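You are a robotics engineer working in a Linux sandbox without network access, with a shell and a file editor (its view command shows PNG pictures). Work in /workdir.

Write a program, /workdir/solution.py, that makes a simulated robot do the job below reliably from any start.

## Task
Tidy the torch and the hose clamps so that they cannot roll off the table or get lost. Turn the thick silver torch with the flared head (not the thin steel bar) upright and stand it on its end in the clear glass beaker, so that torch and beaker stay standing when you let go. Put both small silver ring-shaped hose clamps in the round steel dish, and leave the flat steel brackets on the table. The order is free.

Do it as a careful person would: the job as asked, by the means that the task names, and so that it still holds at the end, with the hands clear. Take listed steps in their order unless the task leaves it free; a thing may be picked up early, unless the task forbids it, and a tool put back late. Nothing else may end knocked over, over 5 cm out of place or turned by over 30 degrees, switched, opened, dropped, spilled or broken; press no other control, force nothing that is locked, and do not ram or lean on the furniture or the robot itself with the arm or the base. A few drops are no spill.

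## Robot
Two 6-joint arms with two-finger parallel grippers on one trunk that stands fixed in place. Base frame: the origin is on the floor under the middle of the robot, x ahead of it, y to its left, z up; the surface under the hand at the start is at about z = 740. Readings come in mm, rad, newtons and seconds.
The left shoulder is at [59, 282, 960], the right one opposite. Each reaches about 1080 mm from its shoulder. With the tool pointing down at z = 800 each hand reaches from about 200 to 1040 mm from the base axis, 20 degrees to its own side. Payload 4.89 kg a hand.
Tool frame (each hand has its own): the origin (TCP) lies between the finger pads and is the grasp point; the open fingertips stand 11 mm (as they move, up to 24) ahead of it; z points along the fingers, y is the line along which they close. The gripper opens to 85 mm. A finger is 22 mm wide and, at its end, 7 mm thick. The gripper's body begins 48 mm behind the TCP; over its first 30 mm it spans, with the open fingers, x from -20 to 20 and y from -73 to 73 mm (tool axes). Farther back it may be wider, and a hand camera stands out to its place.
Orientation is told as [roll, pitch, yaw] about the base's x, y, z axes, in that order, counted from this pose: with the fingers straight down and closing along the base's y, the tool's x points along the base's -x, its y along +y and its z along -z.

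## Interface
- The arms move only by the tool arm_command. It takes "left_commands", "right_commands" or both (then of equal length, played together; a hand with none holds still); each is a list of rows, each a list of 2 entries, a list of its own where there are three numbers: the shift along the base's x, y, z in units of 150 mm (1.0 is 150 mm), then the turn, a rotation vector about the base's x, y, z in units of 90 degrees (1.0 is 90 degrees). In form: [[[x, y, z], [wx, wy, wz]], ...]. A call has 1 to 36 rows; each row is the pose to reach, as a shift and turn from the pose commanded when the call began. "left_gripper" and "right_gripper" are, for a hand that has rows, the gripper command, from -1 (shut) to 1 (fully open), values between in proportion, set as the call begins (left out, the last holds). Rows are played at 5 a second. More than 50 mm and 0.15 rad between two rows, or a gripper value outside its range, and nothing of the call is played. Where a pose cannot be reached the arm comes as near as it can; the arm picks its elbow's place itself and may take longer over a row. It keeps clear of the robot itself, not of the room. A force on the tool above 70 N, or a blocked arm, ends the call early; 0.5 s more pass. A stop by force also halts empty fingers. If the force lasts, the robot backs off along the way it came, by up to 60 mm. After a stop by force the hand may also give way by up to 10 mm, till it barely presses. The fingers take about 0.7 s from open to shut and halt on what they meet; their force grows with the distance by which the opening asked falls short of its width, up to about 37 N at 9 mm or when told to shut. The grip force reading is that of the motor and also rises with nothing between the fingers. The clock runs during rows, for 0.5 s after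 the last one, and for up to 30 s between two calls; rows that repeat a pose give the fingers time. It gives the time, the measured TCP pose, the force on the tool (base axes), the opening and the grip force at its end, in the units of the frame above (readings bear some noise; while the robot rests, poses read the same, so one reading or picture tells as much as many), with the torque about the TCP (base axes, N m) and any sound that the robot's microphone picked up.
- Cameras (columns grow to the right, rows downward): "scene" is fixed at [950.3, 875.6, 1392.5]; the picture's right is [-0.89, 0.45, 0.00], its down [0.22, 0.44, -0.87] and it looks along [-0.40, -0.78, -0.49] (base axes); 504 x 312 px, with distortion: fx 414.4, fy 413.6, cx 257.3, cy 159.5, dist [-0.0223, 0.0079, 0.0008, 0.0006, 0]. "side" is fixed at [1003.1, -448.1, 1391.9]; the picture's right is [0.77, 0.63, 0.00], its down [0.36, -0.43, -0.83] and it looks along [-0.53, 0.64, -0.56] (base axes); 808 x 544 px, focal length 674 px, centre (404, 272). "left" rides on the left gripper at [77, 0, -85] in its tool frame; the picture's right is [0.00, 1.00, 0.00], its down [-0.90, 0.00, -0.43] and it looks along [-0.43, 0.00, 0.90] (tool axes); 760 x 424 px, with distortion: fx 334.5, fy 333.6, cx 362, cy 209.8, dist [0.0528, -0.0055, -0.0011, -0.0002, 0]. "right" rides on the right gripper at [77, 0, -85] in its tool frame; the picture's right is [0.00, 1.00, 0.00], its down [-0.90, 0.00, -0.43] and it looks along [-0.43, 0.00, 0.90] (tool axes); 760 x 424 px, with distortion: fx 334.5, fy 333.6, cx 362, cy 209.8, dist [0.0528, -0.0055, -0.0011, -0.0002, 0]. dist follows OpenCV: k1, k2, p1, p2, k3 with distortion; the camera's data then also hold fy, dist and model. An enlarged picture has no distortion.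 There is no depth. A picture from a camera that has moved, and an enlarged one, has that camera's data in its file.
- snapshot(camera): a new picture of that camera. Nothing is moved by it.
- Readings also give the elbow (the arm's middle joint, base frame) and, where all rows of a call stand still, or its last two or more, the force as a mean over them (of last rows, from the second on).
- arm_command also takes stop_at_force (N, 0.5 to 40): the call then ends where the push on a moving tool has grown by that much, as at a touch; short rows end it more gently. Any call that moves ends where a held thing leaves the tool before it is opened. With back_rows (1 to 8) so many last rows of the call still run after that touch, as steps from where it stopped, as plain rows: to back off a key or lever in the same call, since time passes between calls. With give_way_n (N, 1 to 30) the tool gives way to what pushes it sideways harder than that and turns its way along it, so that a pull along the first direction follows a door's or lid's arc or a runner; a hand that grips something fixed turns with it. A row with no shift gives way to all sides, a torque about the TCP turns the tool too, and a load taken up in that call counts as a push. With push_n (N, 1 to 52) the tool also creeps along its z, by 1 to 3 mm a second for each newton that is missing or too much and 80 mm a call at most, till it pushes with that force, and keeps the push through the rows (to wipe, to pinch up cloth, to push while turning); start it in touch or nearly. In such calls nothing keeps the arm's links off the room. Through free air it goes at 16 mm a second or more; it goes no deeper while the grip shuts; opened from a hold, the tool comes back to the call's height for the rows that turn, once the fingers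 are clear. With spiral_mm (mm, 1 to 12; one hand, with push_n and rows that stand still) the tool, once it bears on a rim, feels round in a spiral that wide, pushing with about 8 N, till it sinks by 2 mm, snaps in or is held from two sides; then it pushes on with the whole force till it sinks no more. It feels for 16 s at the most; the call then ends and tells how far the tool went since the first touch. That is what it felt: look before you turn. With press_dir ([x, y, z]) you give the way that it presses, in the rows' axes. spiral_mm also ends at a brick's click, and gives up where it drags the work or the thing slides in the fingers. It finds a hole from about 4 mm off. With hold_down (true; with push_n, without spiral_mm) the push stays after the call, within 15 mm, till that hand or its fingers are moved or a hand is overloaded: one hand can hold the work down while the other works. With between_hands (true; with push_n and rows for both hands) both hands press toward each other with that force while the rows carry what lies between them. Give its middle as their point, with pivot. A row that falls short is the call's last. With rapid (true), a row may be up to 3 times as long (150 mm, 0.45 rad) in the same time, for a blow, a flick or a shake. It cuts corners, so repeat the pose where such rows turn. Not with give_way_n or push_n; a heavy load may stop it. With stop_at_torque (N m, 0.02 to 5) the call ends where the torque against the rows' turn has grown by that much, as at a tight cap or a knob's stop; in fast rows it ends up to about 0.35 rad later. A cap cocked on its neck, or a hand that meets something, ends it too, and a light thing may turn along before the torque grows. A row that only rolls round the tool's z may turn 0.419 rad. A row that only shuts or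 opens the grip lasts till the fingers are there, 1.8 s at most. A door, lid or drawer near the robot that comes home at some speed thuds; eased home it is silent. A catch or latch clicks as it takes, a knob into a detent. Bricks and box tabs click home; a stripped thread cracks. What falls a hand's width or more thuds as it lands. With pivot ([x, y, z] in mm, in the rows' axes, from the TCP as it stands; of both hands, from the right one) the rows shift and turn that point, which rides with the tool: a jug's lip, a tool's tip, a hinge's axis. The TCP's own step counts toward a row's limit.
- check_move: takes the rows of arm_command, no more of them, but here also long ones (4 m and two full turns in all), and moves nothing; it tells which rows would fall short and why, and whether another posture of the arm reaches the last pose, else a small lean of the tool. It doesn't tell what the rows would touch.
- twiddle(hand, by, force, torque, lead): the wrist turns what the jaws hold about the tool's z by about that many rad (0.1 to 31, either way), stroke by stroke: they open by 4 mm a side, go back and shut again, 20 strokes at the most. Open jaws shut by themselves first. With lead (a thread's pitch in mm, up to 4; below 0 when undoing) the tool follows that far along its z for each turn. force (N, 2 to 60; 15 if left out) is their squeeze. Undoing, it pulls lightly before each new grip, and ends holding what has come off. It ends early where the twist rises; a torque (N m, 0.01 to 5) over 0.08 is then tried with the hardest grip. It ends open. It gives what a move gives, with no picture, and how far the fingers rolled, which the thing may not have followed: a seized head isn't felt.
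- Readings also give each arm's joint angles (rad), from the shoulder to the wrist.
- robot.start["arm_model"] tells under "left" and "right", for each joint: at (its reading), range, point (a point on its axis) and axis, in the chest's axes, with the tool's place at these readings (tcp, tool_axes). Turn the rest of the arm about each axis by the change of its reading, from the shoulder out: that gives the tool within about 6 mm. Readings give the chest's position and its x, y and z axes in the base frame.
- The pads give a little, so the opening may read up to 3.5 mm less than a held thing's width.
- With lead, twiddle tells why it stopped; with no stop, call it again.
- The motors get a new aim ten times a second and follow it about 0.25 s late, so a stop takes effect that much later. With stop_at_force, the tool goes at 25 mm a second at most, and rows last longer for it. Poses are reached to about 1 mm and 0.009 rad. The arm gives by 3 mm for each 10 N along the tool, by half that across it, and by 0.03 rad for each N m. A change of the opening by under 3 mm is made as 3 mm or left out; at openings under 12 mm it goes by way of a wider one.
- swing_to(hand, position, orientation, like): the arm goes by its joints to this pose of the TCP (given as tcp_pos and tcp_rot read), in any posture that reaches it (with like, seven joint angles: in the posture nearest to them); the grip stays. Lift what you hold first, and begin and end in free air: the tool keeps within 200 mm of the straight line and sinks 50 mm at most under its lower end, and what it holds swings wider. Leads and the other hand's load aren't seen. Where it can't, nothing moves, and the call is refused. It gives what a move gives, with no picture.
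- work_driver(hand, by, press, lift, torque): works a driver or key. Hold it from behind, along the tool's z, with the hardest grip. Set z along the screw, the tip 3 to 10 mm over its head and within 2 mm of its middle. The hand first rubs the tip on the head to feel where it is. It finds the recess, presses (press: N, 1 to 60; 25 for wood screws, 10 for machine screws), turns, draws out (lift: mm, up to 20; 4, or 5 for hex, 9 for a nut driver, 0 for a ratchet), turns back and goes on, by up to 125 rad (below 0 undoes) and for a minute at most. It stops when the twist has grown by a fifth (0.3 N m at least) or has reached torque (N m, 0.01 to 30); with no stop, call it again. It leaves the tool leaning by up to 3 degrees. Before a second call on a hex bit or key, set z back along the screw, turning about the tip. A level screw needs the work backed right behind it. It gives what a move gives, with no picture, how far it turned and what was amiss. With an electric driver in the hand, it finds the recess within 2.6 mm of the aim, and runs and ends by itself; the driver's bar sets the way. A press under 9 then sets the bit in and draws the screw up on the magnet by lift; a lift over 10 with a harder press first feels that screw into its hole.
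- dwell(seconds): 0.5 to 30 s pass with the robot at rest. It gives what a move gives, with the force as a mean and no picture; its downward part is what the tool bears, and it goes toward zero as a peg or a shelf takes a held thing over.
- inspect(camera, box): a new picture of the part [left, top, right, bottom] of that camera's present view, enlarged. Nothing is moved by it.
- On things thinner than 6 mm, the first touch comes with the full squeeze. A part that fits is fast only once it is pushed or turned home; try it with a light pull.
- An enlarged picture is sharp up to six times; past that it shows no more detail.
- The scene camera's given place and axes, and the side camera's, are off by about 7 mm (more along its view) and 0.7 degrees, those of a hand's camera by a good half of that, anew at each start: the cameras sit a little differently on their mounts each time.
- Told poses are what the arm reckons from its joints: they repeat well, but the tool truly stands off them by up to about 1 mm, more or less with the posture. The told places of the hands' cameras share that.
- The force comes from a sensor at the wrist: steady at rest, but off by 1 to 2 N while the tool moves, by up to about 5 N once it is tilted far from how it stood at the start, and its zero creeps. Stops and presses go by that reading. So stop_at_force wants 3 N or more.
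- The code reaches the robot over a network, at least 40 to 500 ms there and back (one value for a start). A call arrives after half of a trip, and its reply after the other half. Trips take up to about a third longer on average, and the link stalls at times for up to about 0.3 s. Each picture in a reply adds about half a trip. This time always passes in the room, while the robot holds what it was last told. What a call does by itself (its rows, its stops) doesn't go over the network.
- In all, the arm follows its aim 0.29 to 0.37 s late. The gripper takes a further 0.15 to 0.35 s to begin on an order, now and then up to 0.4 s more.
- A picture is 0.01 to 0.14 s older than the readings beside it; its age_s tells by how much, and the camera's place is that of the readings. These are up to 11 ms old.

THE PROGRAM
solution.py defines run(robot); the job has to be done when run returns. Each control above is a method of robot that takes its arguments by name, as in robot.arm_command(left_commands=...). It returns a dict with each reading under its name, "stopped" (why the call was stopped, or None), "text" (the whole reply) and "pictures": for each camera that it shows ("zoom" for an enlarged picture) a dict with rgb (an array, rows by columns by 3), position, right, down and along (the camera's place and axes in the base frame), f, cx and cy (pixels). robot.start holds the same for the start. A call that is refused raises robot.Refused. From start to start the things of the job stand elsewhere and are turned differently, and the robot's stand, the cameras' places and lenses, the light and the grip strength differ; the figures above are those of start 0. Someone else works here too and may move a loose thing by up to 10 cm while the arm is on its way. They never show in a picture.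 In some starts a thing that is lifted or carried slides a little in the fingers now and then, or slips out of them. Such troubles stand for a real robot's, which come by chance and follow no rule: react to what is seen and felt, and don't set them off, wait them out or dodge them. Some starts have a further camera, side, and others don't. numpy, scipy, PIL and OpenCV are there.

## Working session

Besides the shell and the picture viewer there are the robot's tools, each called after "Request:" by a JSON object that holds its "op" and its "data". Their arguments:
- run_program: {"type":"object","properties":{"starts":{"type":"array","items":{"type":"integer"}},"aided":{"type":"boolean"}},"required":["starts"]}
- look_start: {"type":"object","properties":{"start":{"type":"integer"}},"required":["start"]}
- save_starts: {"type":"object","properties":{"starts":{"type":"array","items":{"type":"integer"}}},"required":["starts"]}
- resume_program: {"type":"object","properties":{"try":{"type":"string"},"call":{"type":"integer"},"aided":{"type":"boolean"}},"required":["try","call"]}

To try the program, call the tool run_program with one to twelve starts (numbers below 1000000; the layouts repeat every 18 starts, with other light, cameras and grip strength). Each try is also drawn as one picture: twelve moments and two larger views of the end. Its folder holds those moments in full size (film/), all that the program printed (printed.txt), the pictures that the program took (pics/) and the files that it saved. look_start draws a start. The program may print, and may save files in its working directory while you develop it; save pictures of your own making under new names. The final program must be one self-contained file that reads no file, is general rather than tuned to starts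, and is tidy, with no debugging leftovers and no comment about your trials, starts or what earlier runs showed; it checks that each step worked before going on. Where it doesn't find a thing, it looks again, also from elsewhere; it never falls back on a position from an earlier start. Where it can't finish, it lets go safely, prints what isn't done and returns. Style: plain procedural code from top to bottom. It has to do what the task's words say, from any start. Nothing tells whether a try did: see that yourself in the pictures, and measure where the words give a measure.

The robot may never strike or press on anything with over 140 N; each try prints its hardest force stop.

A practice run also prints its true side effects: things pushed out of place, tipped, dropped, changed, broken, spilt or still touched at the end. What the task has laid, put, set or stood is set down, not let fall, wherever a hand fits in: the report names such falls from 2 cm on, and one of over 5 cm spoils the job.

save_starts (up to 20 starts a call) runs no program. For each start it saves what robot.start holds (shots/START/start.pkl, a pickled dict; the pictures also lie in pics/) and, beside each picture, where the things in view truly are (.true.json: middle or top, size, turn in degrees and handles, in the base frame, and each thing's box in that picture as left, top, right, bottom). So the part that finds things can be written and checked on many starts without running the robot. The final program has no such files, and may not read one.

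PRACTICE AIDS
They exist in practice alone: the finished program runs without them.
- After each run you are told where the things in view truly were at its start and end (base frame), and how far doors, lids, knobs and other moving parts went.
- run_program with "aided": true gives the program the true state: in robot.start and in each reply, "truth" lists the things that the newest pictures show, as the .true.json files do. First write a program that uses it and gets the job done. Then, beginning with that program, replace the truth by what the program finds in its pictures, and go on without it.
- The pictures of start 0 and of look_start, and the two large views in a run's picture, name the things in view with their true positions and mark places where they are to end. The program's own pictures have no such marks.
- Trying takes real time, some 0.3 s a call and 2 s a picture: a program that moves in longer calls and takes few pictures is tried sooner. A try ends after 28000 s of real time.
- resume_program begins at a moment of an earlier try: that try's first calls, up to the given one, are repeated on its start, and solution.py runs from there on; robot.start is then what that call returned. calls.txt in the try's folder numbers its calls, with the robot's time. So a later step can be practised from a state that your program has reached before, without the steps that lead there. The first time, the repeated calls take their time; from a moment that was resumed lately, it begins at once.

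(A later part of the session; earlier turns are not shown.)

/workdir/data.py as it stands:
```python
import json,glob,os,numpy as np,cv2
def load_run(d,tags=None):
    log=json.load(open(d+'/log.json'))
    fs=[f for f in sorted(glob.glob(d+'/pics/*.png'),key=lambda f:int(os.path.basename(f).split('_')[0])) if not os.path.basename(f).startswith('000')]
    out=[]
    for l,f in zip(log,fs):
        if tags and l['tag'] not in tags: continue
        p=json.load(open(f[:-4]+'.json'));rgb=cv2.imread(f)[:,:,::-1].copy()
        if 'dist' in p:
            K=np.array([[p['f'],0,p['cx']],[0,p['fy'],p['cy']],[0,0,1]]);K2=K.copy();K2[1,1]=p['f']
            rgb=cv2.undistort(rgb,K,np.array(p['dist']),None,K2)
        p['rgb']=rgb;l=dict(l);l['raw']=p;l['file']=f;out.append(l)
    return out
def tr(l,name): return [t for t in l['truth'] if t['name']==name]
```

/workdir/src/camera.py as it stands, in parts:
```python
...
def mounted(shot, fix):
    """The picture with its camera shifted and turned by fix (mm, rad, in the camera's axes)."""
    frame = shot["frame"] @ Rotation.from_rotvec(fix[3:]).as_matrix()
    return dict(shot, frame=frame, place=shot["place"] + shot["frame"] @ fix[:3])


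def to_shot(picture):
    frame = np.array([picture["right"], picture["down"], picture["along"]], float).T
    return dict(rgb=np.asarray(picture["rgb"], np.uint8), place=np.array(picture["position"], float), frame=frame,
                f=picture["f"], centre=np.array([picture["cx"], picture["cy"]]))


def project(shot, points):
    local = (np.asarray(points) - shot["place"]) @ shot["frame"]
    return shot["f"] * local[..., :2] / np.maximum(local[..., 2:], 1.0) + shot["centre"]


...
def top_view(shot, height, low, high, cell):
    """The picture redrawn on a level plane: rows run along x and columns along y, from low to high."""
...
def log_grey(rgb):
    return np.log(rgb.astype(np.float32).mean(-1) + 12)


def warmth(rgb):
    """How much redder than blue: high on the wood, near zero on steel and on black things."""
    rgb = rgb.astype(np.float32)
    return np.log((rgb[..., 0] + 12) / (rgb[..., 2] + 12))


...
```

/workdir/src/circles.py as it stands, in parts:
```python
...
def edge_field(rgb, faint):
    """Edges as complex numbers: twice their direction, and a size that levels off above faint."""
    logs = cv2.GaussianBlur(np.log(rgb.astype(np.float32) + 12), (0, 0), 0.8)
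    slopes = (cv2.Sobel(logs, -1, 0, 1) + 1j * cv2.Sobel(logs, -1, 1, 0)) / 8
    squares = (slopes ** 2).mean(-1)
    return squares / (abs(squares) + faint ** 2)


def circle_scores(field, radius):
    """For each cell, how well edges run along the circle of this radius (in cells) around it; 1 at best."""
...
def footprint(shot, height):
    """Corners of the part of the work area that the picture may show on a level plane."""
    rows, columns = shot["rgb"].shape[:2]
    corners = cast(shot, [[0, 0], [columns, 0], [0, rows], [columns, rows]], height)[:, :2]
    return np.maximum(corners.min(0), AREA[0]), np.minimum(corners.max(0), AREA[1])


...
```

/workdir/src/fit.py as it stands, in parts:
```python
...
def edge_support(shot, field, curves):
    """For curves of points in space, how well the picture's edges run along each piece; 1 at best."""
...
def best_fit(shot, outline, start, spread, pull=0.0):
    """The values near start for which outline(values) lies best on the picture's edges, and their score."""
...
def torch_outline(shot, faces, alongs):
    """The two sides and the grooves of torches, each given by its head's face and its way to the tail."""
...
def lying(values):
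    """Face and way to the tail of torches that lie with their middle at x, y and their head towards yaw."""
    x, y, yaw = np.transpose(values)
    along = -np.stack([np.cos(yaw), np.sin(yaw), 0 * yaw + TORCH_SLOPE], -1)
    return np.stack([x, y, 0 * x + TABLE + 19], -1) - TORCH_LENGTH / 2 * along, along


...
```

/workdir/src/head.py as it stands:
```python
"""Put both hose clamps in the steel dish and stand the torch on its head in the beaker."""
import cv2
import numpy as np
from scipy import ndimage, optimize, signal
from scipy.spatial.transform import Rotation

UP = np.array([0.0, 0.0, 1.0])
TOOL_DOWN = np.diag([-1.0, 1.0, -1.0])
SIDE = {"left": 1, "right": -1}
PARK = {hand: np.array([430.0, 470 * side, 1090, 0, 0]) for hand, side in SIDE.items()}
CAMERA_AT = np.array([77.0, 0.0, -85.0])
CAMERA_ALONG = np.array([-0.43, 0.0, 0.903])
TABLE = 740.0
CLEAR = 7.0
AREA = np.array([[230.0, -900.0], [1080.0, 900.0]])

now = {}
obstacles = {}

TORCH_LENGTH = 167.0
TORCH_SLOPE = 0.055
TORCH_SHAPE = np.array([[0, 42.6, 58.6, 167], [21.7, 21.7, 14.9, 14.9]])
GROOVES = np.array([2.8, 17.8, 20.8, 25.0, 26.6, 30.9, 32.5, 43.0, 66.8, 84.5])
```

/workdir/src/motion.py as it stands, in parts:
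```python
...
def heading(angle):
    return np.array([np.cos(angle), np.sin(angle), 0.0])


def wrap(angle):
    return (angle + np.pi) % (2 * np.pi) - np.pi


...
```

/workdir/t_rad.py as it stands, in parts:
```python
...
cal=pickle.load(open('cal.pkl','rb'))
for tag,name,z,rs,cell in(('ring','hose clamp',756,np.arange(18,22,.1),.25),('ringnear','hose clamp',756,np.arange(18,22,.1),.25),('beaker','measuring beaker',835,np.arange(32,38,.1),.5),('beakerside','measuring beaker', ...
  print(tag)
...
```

View /workdir/v/a.png

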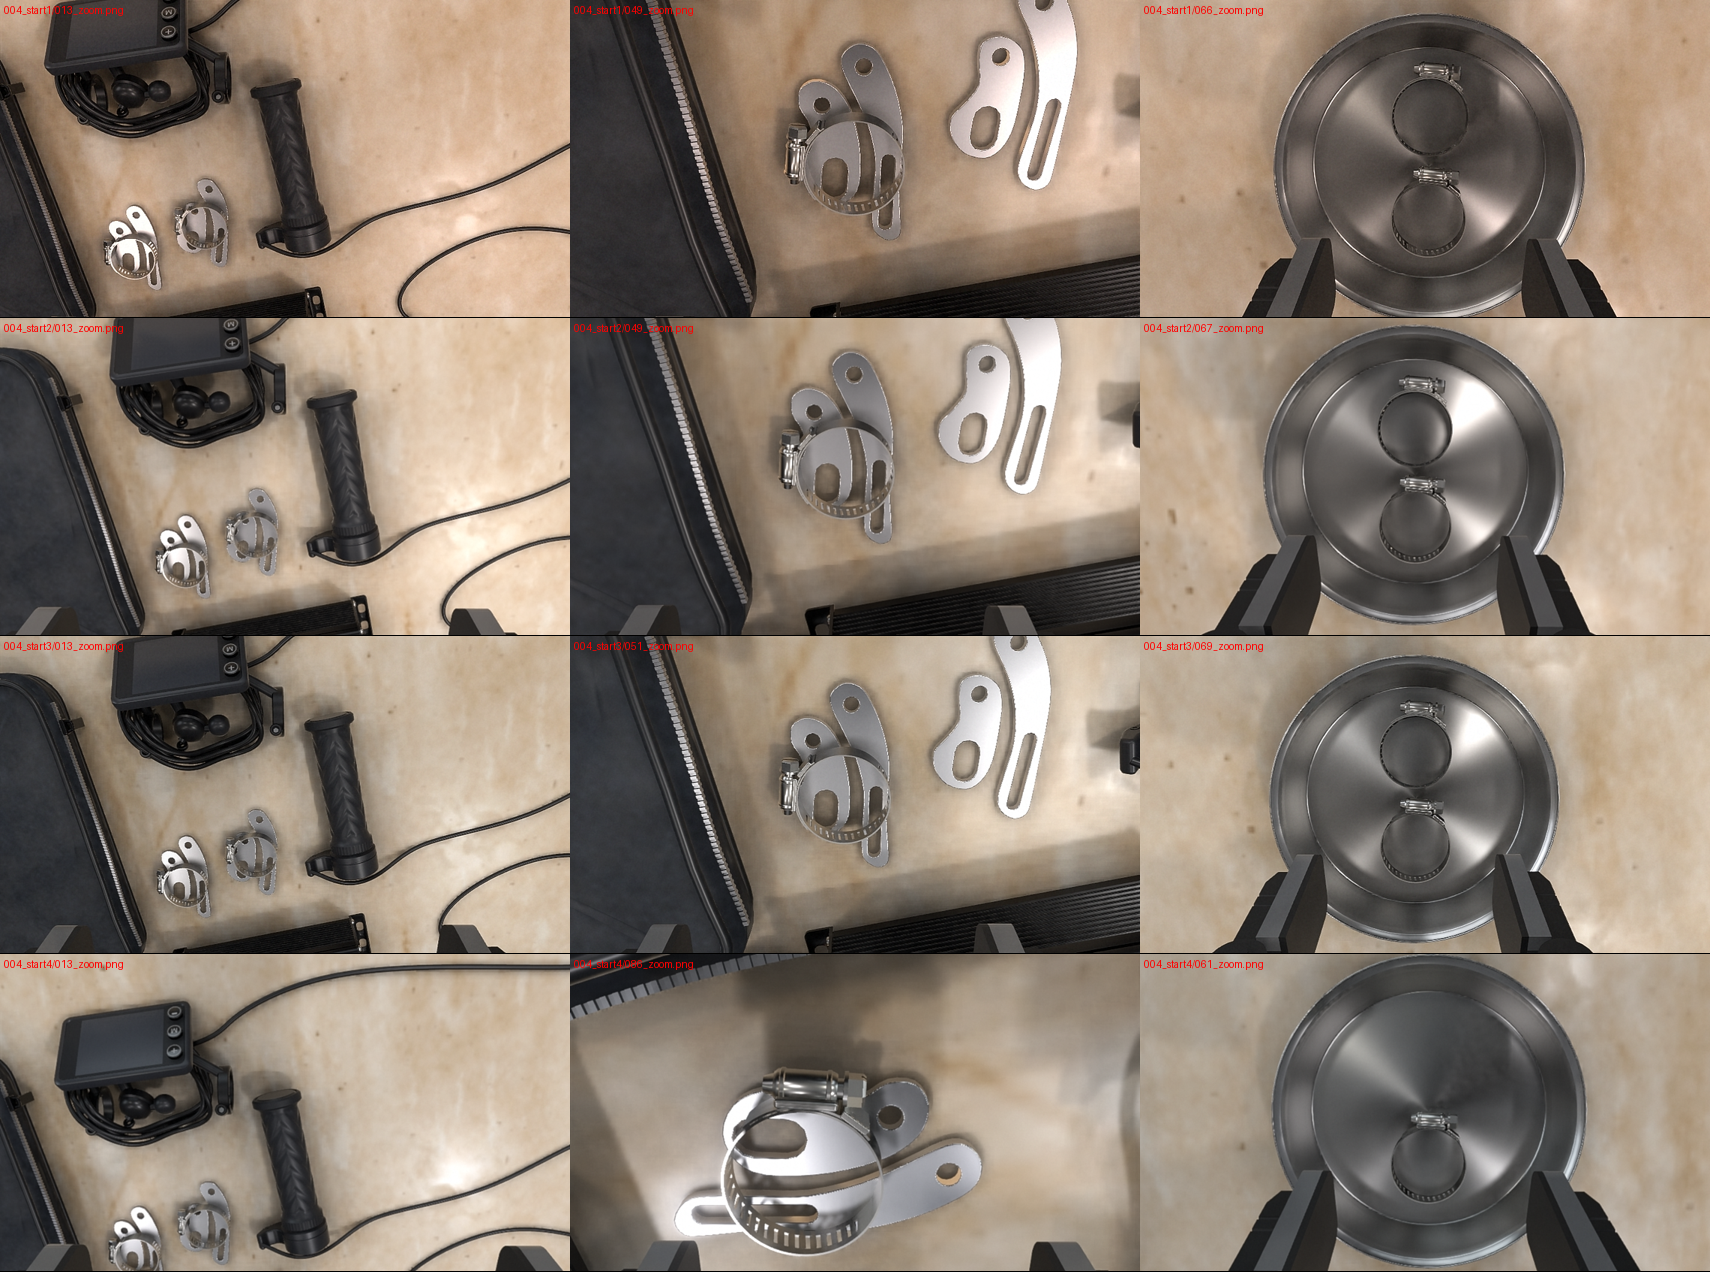

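```bash
cd /workdir; cat > src/things.py <<'E'
# ---------------------------------------------------------------- telling the things apart

def wood_colour(shot):
    """The usual colour of the bright, warm part of a picture."""
    pixels = shot["rgb"][::3, ::3].reshape(-1, 3)
    grey, warm = log_grey(pixels), warmth(pixels)
    bright = grey > np.percentile(grey, 85) - 0.5
    return np.median(pixels[bright & (warm >= np.median(warm[bright]))], axis=0)


def against_wood(shot, rgb):
    """Brightness and warmth of these colours, as shares of the wood's in this picture."""
    wood = wood_colour(shot)
    return rgb.mean(-1) / wood.mean(), warmth(rgb) / max(warmth(wood), 0.1)


def peaks_in(scores, least, apart):
    cells = np.argwhere((scores > least) & (scores == ndimage.maximum_filter(scores, apart)))
    return sorted(map(tuple, cells), key=lambda cell: -scores[cell])[:8]


def round_guesses(shot, kind):
    """Scores and places of level circles like the rim of this kind of thing."""
    radius, height, cell = RIMS[kind]
    low, high = footprint(shot, height)
    view, inside = top_view(shot, height, low, high, cell)
    lit = cv2.blur(against_wood(shot, view)[0], (int(radius / cell),) * 2) > 0.25
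    scores = circle_scores(edge_field(view, 0.025) * inside, radius / cell) * (lit | (kind == "beaker"))
    return [(scores[at], np.r_[low + cell * np.array(at), height, 0]) for at in peaks_in(scores, 0.35, int(radius / cell))]


def torch_guesses(shot):
    """Scores, places and directions of long strips of steel."""
    low, high = footprint(shot, TABLE + 20)
    view, inside = top_view(shot, TABLE + 20, low, high, 2.0)
    light, warm = against_wood(shot, view)
    steel = np.clip(1.3 - 1.3 * warm, 0, 1) * (light > 0.45) * inside
    x, y = 2.0 * np.mgrid[-45:46, -45:46]
    yaws, scores = np.arange(0, np.pi, np.pi / 24), []
    for yaw in yaws:
        along, across = abs(x * np.cos(yaw) + y * np.sin(yaw)), abs(y * np.cos(yaw) - x * np.sin(yaw))
        core, flanks = (along < 80) & (across < 10), (along < 80) & (across > 20) & (across < 32)
        scores.append(signal.fftconvolve(steel, core / core.sum() - flanks / flanks.sum(), "same"))
    best, turn = np.max(scores, 0), np.argmax(scores, 0)
    return [(best[at], np.r_[low + 2.0 * np.array(at), TABLE + 20, yaws[turn[at]]]) for at in peaks_in(best, 0.25, 35)]


def guesses_in(shot, kind):
    low, high = footprint(shot, TABLE + 100)
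    if (high - low).min() < 40:
        return []
    return torch_guesses(shot) if kind == "torch" else round_guesses(shot, kind)


def rim_outline(places, radius, height):
    rim = radius * np.array([heading(angle) for angle in np.linspace(0, 2 * np.pi, 73)])
    return [np.c_[places, np.full(len(places), height)][:, None, None] + rim]


def housing_of(shot, centre):
    """The direction of a clamp's screw housing, which shows as a knot of edges beside the band, and its score."""
    view, inside = top_view(shot, centre[2] - 3, centre[:2] - 36, centre[:2] + 36, 0.3)
    busy = abs(edge_field(view, 0.05)) * inside
    x, y = 0.3 * np.mgrid[:len(busy), :busy.shape[1]] - 36
    angles, scores = np.radians(np.arange(0, 360, 4)), []
    for angle in angles:
        out, aside = x * np.cos(angle) + y * np.sin(angle), y * np.cos(angle) - x * np.sin(angle)
        scores.append(busy[(abs(out - 25) < 3.5) & (abs(aside) < 12)].mean())
    return angles[np.argmax(scores)], max(scores)
E
cat >> src/head.py <<'E'
RIMS = {"clamp": (19.5, 754.0, 0.7), "dish": (74.0, 782.0, 1.6), "beaker": (34.3, 835.0, 1.2)}
E
cat > t_guess.py <<'E'
import sys,time,pickle
from data import *
exec(''.join(open(f'src/{n}.py').read() for n in('head','dbg','motion','camera','circles','fit','things')))
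cal=pickle.load(open('cal.pkl','rb'))
for tags,kind,name,tol in((['far'],'clamp','hose clamp',14),(['farz'],'clamp','hose clamp',14),(['cal'],'clamp','hose clamp',14),(['cal'],'beaker','measuring beaker',8),(['cal'],'dish','parts dish',8),(['cal','torch','torchnear'],'torch','torch',25)):
  print(tags,name);T=[];Fa=[];t0=time.time();n=0;E_=[]
  for d in sorted(glob.glob('runs/004_start*')):
    for l in load_run(d,tags):
        s=mounted(to_shot(l['raw']),cal[d,l['hand']]);n+=1
        cs=guesses_in(s,kind);used=set()
        for t in tr(l,name):
            c=np.array([*t['centre'][:2],RIMS[kind][1] if kind in RIMS else 760]);px=project(s,c)
            m=[i for i,(sc,p) in enumerate(cs) if np.linalg.norm(p[:2]-c[:2])<tol];used|=set(m)
            if 45<px[0]<715 and 45<px[1]<(230 if l['tag'] not in('farz','torch','torchnear') else 400):
                T.append(cs[m[0]][0] if m else 0)
                if m and kind=='torch':p=cs[m[0]][1];E_.append((np.linalg.norm(p[:2]-c[:2]),np.degrees(abs(wrap(2*(p[3]-np.radians(t['yaw'])))/2))))
        f=[c for i,c in enumerate(cs) if i not in used]
        Fa+= [(round(float(a),2),d[-2:],b[:2].round().tolist()) for a,b in f[:1]]
  print('  true',np.round(sorted(T),2));print('  false',sorted(Fa)[::-1][:6],(time.time()-t0)/n)
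  if E_:print(np.round(np.sort(E_,0).T))
for d in sorted(glob.glob('runs/004_start*')):
    r=[]
    for l in load_run(d,['ring','ringnear','indish']):
        s=mounted(to_shot(l['raw']),cal[d,l['hand']])
        t=min(tr(l,'hose clamp'),key=lambda t:np.linalg.norm(np.array(t['centre'][:2])-l['pos'][:2]));a=np.radians(t['yaw'])
        c=np.array(t['centre'])-4*heading(a)+7*heading(a+np.pi/2);z=766 if l['tag']=='indish' else 754
        if np.linalg.norm(c[:2]-l['pos'][:2])>60:continue
        b,sc=best_fit(s,lambda v:rim_outline(v,19.5,z),c[:2],[7,7])
        h,hs=housing_of(s,np.r_[b,z])
        r.append('%s %s %.2f h%d %.2f'%(l['tag'][:5],(b-c[:2]).round(),sc,np.degrees(wrap(h-a)),hs))
    print(d[-2:],' | '.join(r))
E
python t_guess.py
```

```text
['far'] hose clamp
  true [0.4  0.45 0.47 0.52 0.66]
  false [(0.59, 't3', [753.0, 240.0]), (0.56, 't6', [750.0, 289.0]), (0.56, 't2', [752.0, 239.0]), (0.54, 't5', [754.0, 292.0]), (0.53, 't1', [754.0, 188.0]), (0.48, 't4', [802.0, 189.0])] 0.24069825808207193
['farz'] hose clamp
  true [0.52 0.54 0.55 0.61 0.62 0.63 0.64 0.65 0.71 0.75 0.75 0.77]
  false [(0.55, 't6', [756.0, 293.0]), (0.54, 't2', [749.0, 236.0]), (0.53, 't5', [754.0, 293.0]), (0.51, 't3', [755.0, 244.0]), (0.51, 't1', [749.0, 186.0]), (0.45, 't4', [807.0, 191.0])] 0.06176157792409261
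['cal'] hose clamp
  true [0.52]
  false [(0.68, 't6', [884.0, 308.0]), (0.65, 't1', [883.0, 214.0]), (0.55, 't4', [883.0, 224.0]), (0.54, 't6', [936.0, 496.0]), (0.53, 't3', [784.0, 203.0]), (0.52, 't5', [784.0, 254.0])] 0.2508830428123474
['cal'] measuring beaker
  true [0.65 0.8  0.81 0.81 0.81 0.83 0.83 0.85]
  false [(0.68, 't3', [734.0, -304.0]), (0.67, 't6', [738.0, -266.0]), (0.67, 't5', [736.0, -265.0]), (0.67, 't4', [775.0, -426.0]), (0.66, 't4', [774.0, -342.0]), (0.66, 't2', [735.0, -304.0])] 0.064817210038503
['cal'] parts dish
  true [0.   0.47 0.49 0.61 0.61 0.62 0.63 0.67 0.67 0.68 0.68 0.68 0.68 0.7
 0.72 0.72 0.73 0.75 0.75]
  false [(0.6, 't1', [484.0, 231.0]), (0.55, 't6', [711.0, 262.0]), (0.48, 't5', [851.0, 289.0]), (0.48, 't5', [709.0, 262.0]), (0.45, 't2', [810.0, 215.0]), (0.44, 't6', [856.0, 292.0])] 0.05254393815994263
['cal', 'torch', 'torchnear'] torch
  true [0.68 0.7  0.71 0.71 0.72 0.75 0.75 0.75 0.77 0.8  0.8  0.8  0.81 0.81
 0.82 0.82 0.83 0.85 0.85 0.87 0.88 0.88]
  false [(0.9, 't3', [687.0, -582.0]), (0.89, 't2', [685.0, -578.0]), (0.86, 't3', [338.0, -159.0]), (0.85, 't4', [314.0, 518.0]), (0.85, 't2', [366.0, 489.0]), (0.84, 't1', [695.0, -578.0])] 0.11930228048755277
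[[ 1.  1.  2.  2.  2.  2.  3.  3.  3.  3.  3.  5.  6.  6.  8. 10. 10. 12.
  13. 14. 17. 20.]
 [ 0.  0.  0.  0.  0.  0.  0.  0.  0.  0.  0.  2.  2.  3.  3.  3.  3.  3.
   3.  4.  4.  6.]]
t1 ring [2. 0.] 0.72 h-13 0.59 | ringn [1. 2.] 0.59 h-1 0.70 | indis [1. 0.] 0.74 h-11 0.67 | ring [ 2. -0.] 0.71 h-13 0.72 | ringn [1. 1.] 0.66 h-1 0.75 | indis [1. 0.] 0.73 h-7 0.69
t2 ring [-0. -0.] 0.75 h-1 0.51 | ringn [-1.  1.] 0.70 h-1 0.68 | indis [-1. -0.] 0.77 h-8 0.66 | ring [-1. -1.] 0.77 h-9 0.67 | ringn [-1.  0.] 0.81 h-1 0.75 | indis [-1. -0.] 0.76 h-8 0.65
t3 ring [2. 1.] 0.75 h-13 0.54 | ringn [1. 1.] 0.74 h-1 0.67 | indis [-0. -0.] 0.75 h-8 0.67 | ring [ 1. -0.] 0.77 h-13 0.66 | ringn [0. 1.] 0.75 h-1 0.75 | indis [ 0. -0.] 0.73 h-8 0.69
t4 ring [0. 1.] 0.80 h-13 0.52 | ringn [-1.  1.] 0.76 h-1 0.68 | ring [1. 1.] 0.83 h-13 0.59 | ringn [-1.  1.] 0.87 h-1 0.65 | indis [-1.  1.] 0.77 h-9 0.60 | ring [-2.  1.] 0.68 h-6 0.49 | ringn [-1.  1.] 0.66 h-6 0.48 | ring [-1.  1.] 0.89 h-1 0.73 | ringn [-1.  1.] 0.87 h-1 0.74
t5 ring [0. 1.] 0.72 h-13 0.58 | ringn [-1.  1.] 0.67 h-1 0.67 | indis [-0.  0.] 0.74 h-8 0.69 | ring [0. 0.] 0.72 h-13 0.70 | ringn [-1.  0.] 0.69 h-1 0.75 | indis [-1.  0.] 0.74 h-8 0.69
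t6 ring [ 2. -0.] 0.74 h-13 0.59 | ringn [2. 1.] 0.67 h-1 0.69 | indis [ 0. -0.] 0.75 h-8 0.67 | ring [ 2. -1.] 0.76 h-9 0.69 | ringn [1. 0.] 0.73 h-1 0.75 | indis [0. 0.] 0.75 h-8 0.64
```

```bash
cd /workdir; python - <<'E'
s=open('src/things.py').read()
s=s.replace('''    steel = np.clip(1.3 - 1.3 * warm, 0, 1) * (light > 0.45) * inside
''','''    busy = cv2.blur(abs(edge_field(view, 0.04)), (5, 5))
    steel = np.clip(1.3 - 1.3 * warm, 0, 1) * (light > 0.45) * np.minimum(2.5 * busy, 1) * inside
    no_wood = ((warm < 0.5) | (light < 0.4)) * 0.8 * inside
''').replace('''        scores.append(signal.fftconvolve(steel, core / core.sum() - flanks / flanks.sum(), "same"))
''','''        scores.append(signal.fftconvolve(steel, core / core.sum(), "same")
                      - signal.fftconvolve(no_wood, flanks / flanks.sum(), "same"))
''')
open('src/things.py','w').write(s)
E
python t_guess.py | sed -n 16,24p
cat > t_rim.py <<'E'
import sys,time,pickle
from data import *
exec(''.join(open(f'src/{n}.py').read() for n in('head','dbg','motion','camera','circles','fit','things')))
cal=pickle.load(open('cal.pkl','rb'))
for d in sorted(glob.glob('runs/004_start*')):
    r=[]
    for l in load_run(d,['beaker','beakerside','held4','in','stand','final']):
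        s=mounted(to_shot(l['raw']),cal[d,l['hand']])
        if not tr(l,'measuring beaker'):continue
        c=np.array(tr(l,'measuring beaker')[0]['centre'][:2])
        b,sc=best_fit(s,lambda v:rim_outline(v,34.3,835),c,[9,9])
        r.append('%s %s %.2f'%(l['tag'][:7],(b-c).round(),sc))
    print(d[-2:],' | '.join(r))
P=[]
for d in sorted(glob.glob('runs/004_start*')):
    r=[]
    for l in load_run(d,['dish','indish']):
        s=mounted(to_shot(l['raw']),cal[d,l['hand']])
        if not tr(l,'parts dish'):continue
        c=np.array(tr(l,'parts dish')[0]['centre'][:2])
        b,sc=best_fit(s,lambda v:rim_outline(v,74,782),c,[12,12])
        r.append('%s %s %.2f'%(l['tag'][:7],(b-c).round(),sc))
        f=edge_field(s['rgb'],.015)
        P.append([[edge_support(s,f,rim_outline(b[None],R,z)[0]).mean() for R in np.arange(50,80,.5)] for z in (750,752,754,756,778,780,782,784)])
    print(d[-2:],' | '.join(r))
for z,p in zip((750,752,754,756,778,780,782,784),np.mean(P,0)):print(z,[(50+.5*int(i),round(float(p[i]),2)) for i in signal.find_peaks(p,prominence=.05)[0]])
E
python t_rim.py
```

```text
  false [(0.6, 't1', [484.0, 231.0]), (0.55, 't6', [711.0, 262.0]), (0.48, 't5', [851.0, 289.0]), (0.48, 't5', [709.0, 262.0]), (0.45, 't2', [810.0, 215.0]), (0.44, 't6', [856.0, 292.0])] 0.054437061150868736
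['cal', 'torch', 'torchnear'] torch
  true [0.   0.   0.85 0.87 0.91 0.91 0.91 0.92 0.92 0.92 0.92 0.92 0.93 0.93
 0.93 0.94 0.94 0.94 0.95 0.95 0.96 0.96]
  false [(0.94, 't6', [665.0, -219.0]), (0.93, 't4', [594.0, -176.0]), (0.93, 't2', [513.0, -58.0]), (0.79, 't6', [502.0, -67.0]), (0.78, 't4', [548.0, 11.0]), (0.75, 't6', [548.0, -142.0])] 0.2106370041447301
[[ 2.  2.  2.  3.  4.  5.  6.  6.  6.  9.  9.  9. 10. 11. 11. 13. 15. 17.
  18. 20.]
 [ 0.  0.  0.  0.  0.  0.  0.  0.  2.  2.  3.  3.  3.  3.  3.  4.  4.  6.
   7.  7.]]
t1 beaker [3. 0.] 0.88 | beakers [3. 1.] 0.81 | held4 [4. 2.] 0.22 | in [1. 2.] 0.47 | stand [1. 2.] 0.52 | final [2. 1.] 0.70
t2 beaker [-0. -2.] 0.87 | beakers [-14.  -9.] 0.22 | held4 [ 2. -4.] 0.00 | in [8. 3.] 0.20 | stand [-1. -4.] 0.51 | final [-0. -1.] 0.66
t3 beaker [-1. -4.] 0.90 | beakers [ 1. -3.] 0.81 | held4 [-1. -1.] 0.15 | in [ 0. -2.] 0.58 | stand [ 1. -4.] 0.59 | final [-2. -3.] 0.68
t4 beaker [1. 2.] 0.89 | beakers [4. 1.] 0.69 | held4 [ 2. -1.] 0.23 | in [2. 0.] 0.51 | stand [3. 2.] 0.50 | final [1. 2.] 0.70
t5 beaker [ 2. -1.] 0.89 | beakers [0. 1.] 0.80 | held4 [-1. -1.] 0.15 | in [1. 0.] 0.52 | stand [1. 1.] 0.49 | final [ 2. -1.] 0.70
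t6 beaker [-0. -1.] 0.87 | beaker [-0. -1.] 0.88 | beakers [-2.  2.] 0.81 | held4 [1. 1.] 0.29 | in [-2.  1.] 0.44 | stand [1. 1.] 0.48 | final [-1.  0.] 0.68
t1 dish [0. 0.] 0.68 | indish [-0.  1.] 0.65 | dish [0. 0.] 0.71 | indish [0. 1.] 0.66
t2 dish [-2. -1.] 0.67 | indish [-2. -1.] 0.71 | dish [-2. -1.] 0.66 | indish [-2. -1.] 0.72
t3 dish [-0. -0.] 0.78 | indish [-0. -0.] 0.69 | dish [-0.  0.] 0.76 | indish [ 0. -0.] 0.72
t4 dish [ 3. -6.] 0.00 | dish [-0.  1.] 0.62 | indish [-1.  1.] 0.73 | dish [ 3. -6.] 0.00 | dish [ 3. -6.] 0.00 | dish [ 3. -6.] 0.00
t5 dish [-2.  1.] 0.63 | indish [-2.  1.] 0.67 | dish [-1.  0.] 0.64 | indish [-2.  1.] 0.65
t6 dish [-0. -1.] 0.66 | indish [-0. -1.] 0.70 | dish [ 0. -1.] 0.68 | indish [-0.  0.] 0.70
750 [(63.5, 0.53)]
752 [(63.0, 0.55)]
754 [(62.5, 0.56)]
756 [(62.5, 0.58)]
778 [(56.5, 0.37), (71.5, 0.5), (75.0, 0.56)]
780 [(55.5, 0.34), (70.5, 0.54), (74.5, 0.59)]
782 [(55.5, 0.32), (70.0, 0.55), (74.0, 0.61)]
784 [(54.0, 0.29), (69.5, 0.55), (73.5, 0.61)]
```

```bash
cd /workdir; python - <<'E'
import pickle,glob,numpy as np
from scipy.spatial.transform import Rotation
for i in range(0,18,3):
    s=pickle.load(open(f'shots/{i}/start.pkl','rb'))
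    for h in('left','right'):
        p=s['pictures'][h];T=Rotation.from_euler('xyz',s[h+'_tcp_rot']).as_matrix()@np.diag([-1,1,-1.])
        print(i,h,(T.T@(np.array(p['position'])-s[h+'_tcp_pos'])).round(),(T.T@p['along']).round(2),p['f'],p['cx'],p['cy'],p['rgb'].shape,s[h+'_tcp_pos'],s[h+'_tcp_rot'])
print(s.keys())
E
cat runs/004_start1/calls.txt | sed -n 1,8p; cat runs/004_start1/pics/013_zoom.json; grep -n "pic 5" -A3 runs/004_start1/printed.txt | cut -c1-250
cat > t_stand.py <<'E'
import sys,time,pickle
from data import *
exec(''.join(open(f'src/{n}.py').read() for n in('head','dbg','motion','camera','circles','fit','things')))
cal=pickle.load(open('cal.pkl','rb'));rng=np.random.default_rng(0)
for d in sorted(glob.glob('runs/004_start*')):
    r=[]
    for l in load_run(d,['beaker','beakerside','stand','final']):
        s=mounted(to_shot(l['raw']),cal[d,l['hand']])
        if not tr(l,'measuring beaker'):continue
        c=np.array(tr(l,'measuring beaker')[0]['centre'][:2])
        b,sc=best_fit(s,lambda v:torch_outline(s,np.c_[v,0*v[:,0]+742],np.tile(UP,(len(v),1))),c,[13,13])
        r.append('%s %s %.2f'%(l['tag'][:7],(b-c).round(),sc))
    for l in load_run(d,['torch','torchnear']):
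        s=mounted(to_shot(l['raw']),cal[d,l['hand']]);t=tr(l,'torch')[0]
        T=np.r_[t['centre'][:2],np.radians(t['yaw'])];e=heading(T[2])[:2];M=np.array([[*e,0],[-e[1],e[0],0],[0,0,1]])
        for k in range(3):
            G=T+(rng.uniform(-1,1,3)*[28,4,.11])@M
            b,sc=best_fit(s,lambda v:torch_outline(s,*lying(G+v@M)),[0,0,0],[32,7,.15])
            r.append('%d %.2f'%(np.linalg.norm((G+b@M-T)[:2]),sc))
    print(d[-2:],' | '.join(r))
E
python t_stand.py
```

```text
0 left [ 76.  -0. -85.] [-0.43 -0.    0.9 ] 334.5 362.0 209.8 (424, 760, 3) [483.4, 284.1, 1131.3] [0.0, -0.002, 0.002]
0 right [ 78.  -0. -85.] [-0.43 -0.    0.9 ] 334.5 362.0 209.8 (424, 760, 3) [472.8, -37.1, 1151.3] [0.0, 0.0, 0.0]
3 left [ 76.  -0. -85.] [-0.43  0.    0.9 ] 334.5 362.0 209.8 (424, 760, 3) [513.5, 326.0, 1152.5] [0.0, 0.0, 0.0]
3 right [ 77.  -1. -85.] [-0.43  0.    0.9 ] 334.5 362.0 209.8 (424, 760, 3) [644.8, -243.2, 1093.2] [0.0, 0.0, 0.0]
6 left [ 76.   0. -85.] [-0.43 -0.    0.9 ] 334.5 362.0 209.8 (424, 760, 3) [536.5, 161.3, 1108.7] [-0.002, -0.002, -0.002]
6 right [ 74.  -0. -81.] [-0.43 -0.    0.9 ] 334.5 362.0 209.8 (424, 760, 3) [651.3, -310.8, 1058.4] [0.0, 0.0, 0.0]
9 left [ 76.  -1. -85.] [-0.43  0.    0.9 ] 334.5 362.0 209.8 (424, 760, 3) [470.1, 386.0, 1148.6] [0.0, 0.002, 0.0]
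9 right [ 77.  -1. -85.] [-0.43  0.    0.9 ] 334.5 362.0 209.8 (424, 760, 3) [470.1, -64.0, 1125.6] [0.0, 0.0, 0.0]
12 left [ 77.   0. -85.] [-0.43 -0.    0.9 ] 334.5 362.0 209.8 (424, 760, 3) [603.5, 140.2, 1052.8] [0.0, 0.0, 0.0]
12 right [ 77.   1. -85.] [-0.43 -0.    0.9 ] 334.5 362.0 209.8 (424, 760, 3) [489.2, -273.0, 1152.9] [0.0, 0.0, 0.0]
15 left [ 76.  -1. -85.] [-0.43 -0.    0.9 ] 334.5 362.0 209.8 (424, 760, 3) [516.4, 218.3, 1062.0] [0.0, 0.0, 0.0]
15 right [ 77.  -1. -85.] [-0.43 -0.    0.9 ] 334.5 362.0 209.8 (424, 760, 3) [529.0, -187.0, 1061.1] [0.0, -0.002, -0.002]
dict_keys(['stopped', 'text', 't', 'left_tcp_pos', 'left_tcp_rot', 'left_wrist_force', 'left_torque', 'left_opening', 'left_grasp_force', 'left_joint angles', 'left_elbow', 'right_tcp_pos', 'right_tcp_rot', 'right_wrist_force', 'right_torque', 'right_opening', 'right_grasp_force', 'right_joint angles', 'right_elbow', 'chest position', 'chest axes', 'pictures', 'arm_model'])
1 2.7 s arm_command
2 2.9 s snapshot
3 6.7 s arm_command
4 6.8 s snapshot
5 10.7 s arm_command
6 10.8 s snapshot
7 14.6 s arm_command
8 14.7 s snapshot
{"position": [711.7, 280.7, 1171.6], "right": [0.0033, 1.0, -0.0008], "down": [0.9402, -0.0028, 0.3408], "along": [0.3408, -0.0019, -0.9402], "f": 668.2, "cx": 379.7, "cy": 277.1, "age_s": 0.022}15:  pic 5 farz [('torch', [603.0, -420.0, 762.0], -103.0, 0), ('beaker', [522.0, -611.0, 787.0], 43.0, 0), (' clamp', [869.0, 204.0, 750.0], -90.0, 0), ('s dish', [480.0, 222.0, 761.0], 20.0, 0), (' clamp', [899.0, 139.0, 750.0], -90.0, 0)]
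16-  mv left 22.4 [430.0, 470.0, 1090.0, -0.0, 0.0] [430.4, 469.7, 1090.2] F [0.6, -0.6, 1.2] o 85.1 0.1  
17-  mv right 24.3 [496.96, -330.0, 1129.25, 0.0, 0.25] [497.5, -329.9, 1128.9] F [0.5, -0.5, -0.2] o 85.1 0.0  
18-True
t1 beaker [  7. -15.] 0.25 | beakers [ 6. 16.] 0.05 | stand [2. 2.] 0.55 | final [-2.  0.] 0.40 | 2 0.38 | 2 0.38 | 2 0.38 | 1 0.53 | 0 0.53 | 1 0.53
t2 beaker [  2. -10.] 0.22 | beakers [-12.  12.] 0.01 | stand [-2. -5.] 0.26 | final [7. 1.] 0.35 | 0 0.54 | 0 0.54 | 0 0.54 | 0 0.51 | 0 0.51 | 0 0.51
t3 beaker [ -1. -10.] 0.23 | beakers [-13.  13.] 0.12 | stand [-0.  1.] 0.55 | final [3. 1.] 0.39 | 0 0.53 | 0 0.53 | 0 0.53 | 1 0.57 | 1 0.57 | 1 0.57
t4 beaker [-17.  -3.] 0.40 | beakers [ -0. -14.] 0.11 | stand [-3. -3.] 0.45 | final [-17.   3.] 0.48 | 2 0.40 | 2 0.40 | 2 0.40 | 2 0.52 | 2 0.52 | 2 0.52
t5 beaker [  3. -12.] 0.27 | beakers [  7. -16.] 0.10 | stand [-0.  1.] 0.61 | final [3. 1.] 0.42 | 1 0.53 | 1 0.53 | 1 0.53 | 0 0.55 | 0 0.55 | 0 0.55
t6 beaker [  5. -15.] 0.25 | beaker [  4. -15.] 0.24 | beakers [-15.  13.] 0.05 | stand [ 2. -0.] 0.55 | final [10. -1.] 0.39 | 1 0.50 | 1 0.50 | 1 0.50 | 1 0.61 | 2 0.61 | 1 0.61 | 1 0.51 | 1 0.51 | 1 0.51 | 1 0.53 | 1 0.53 | 1 0.53
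```

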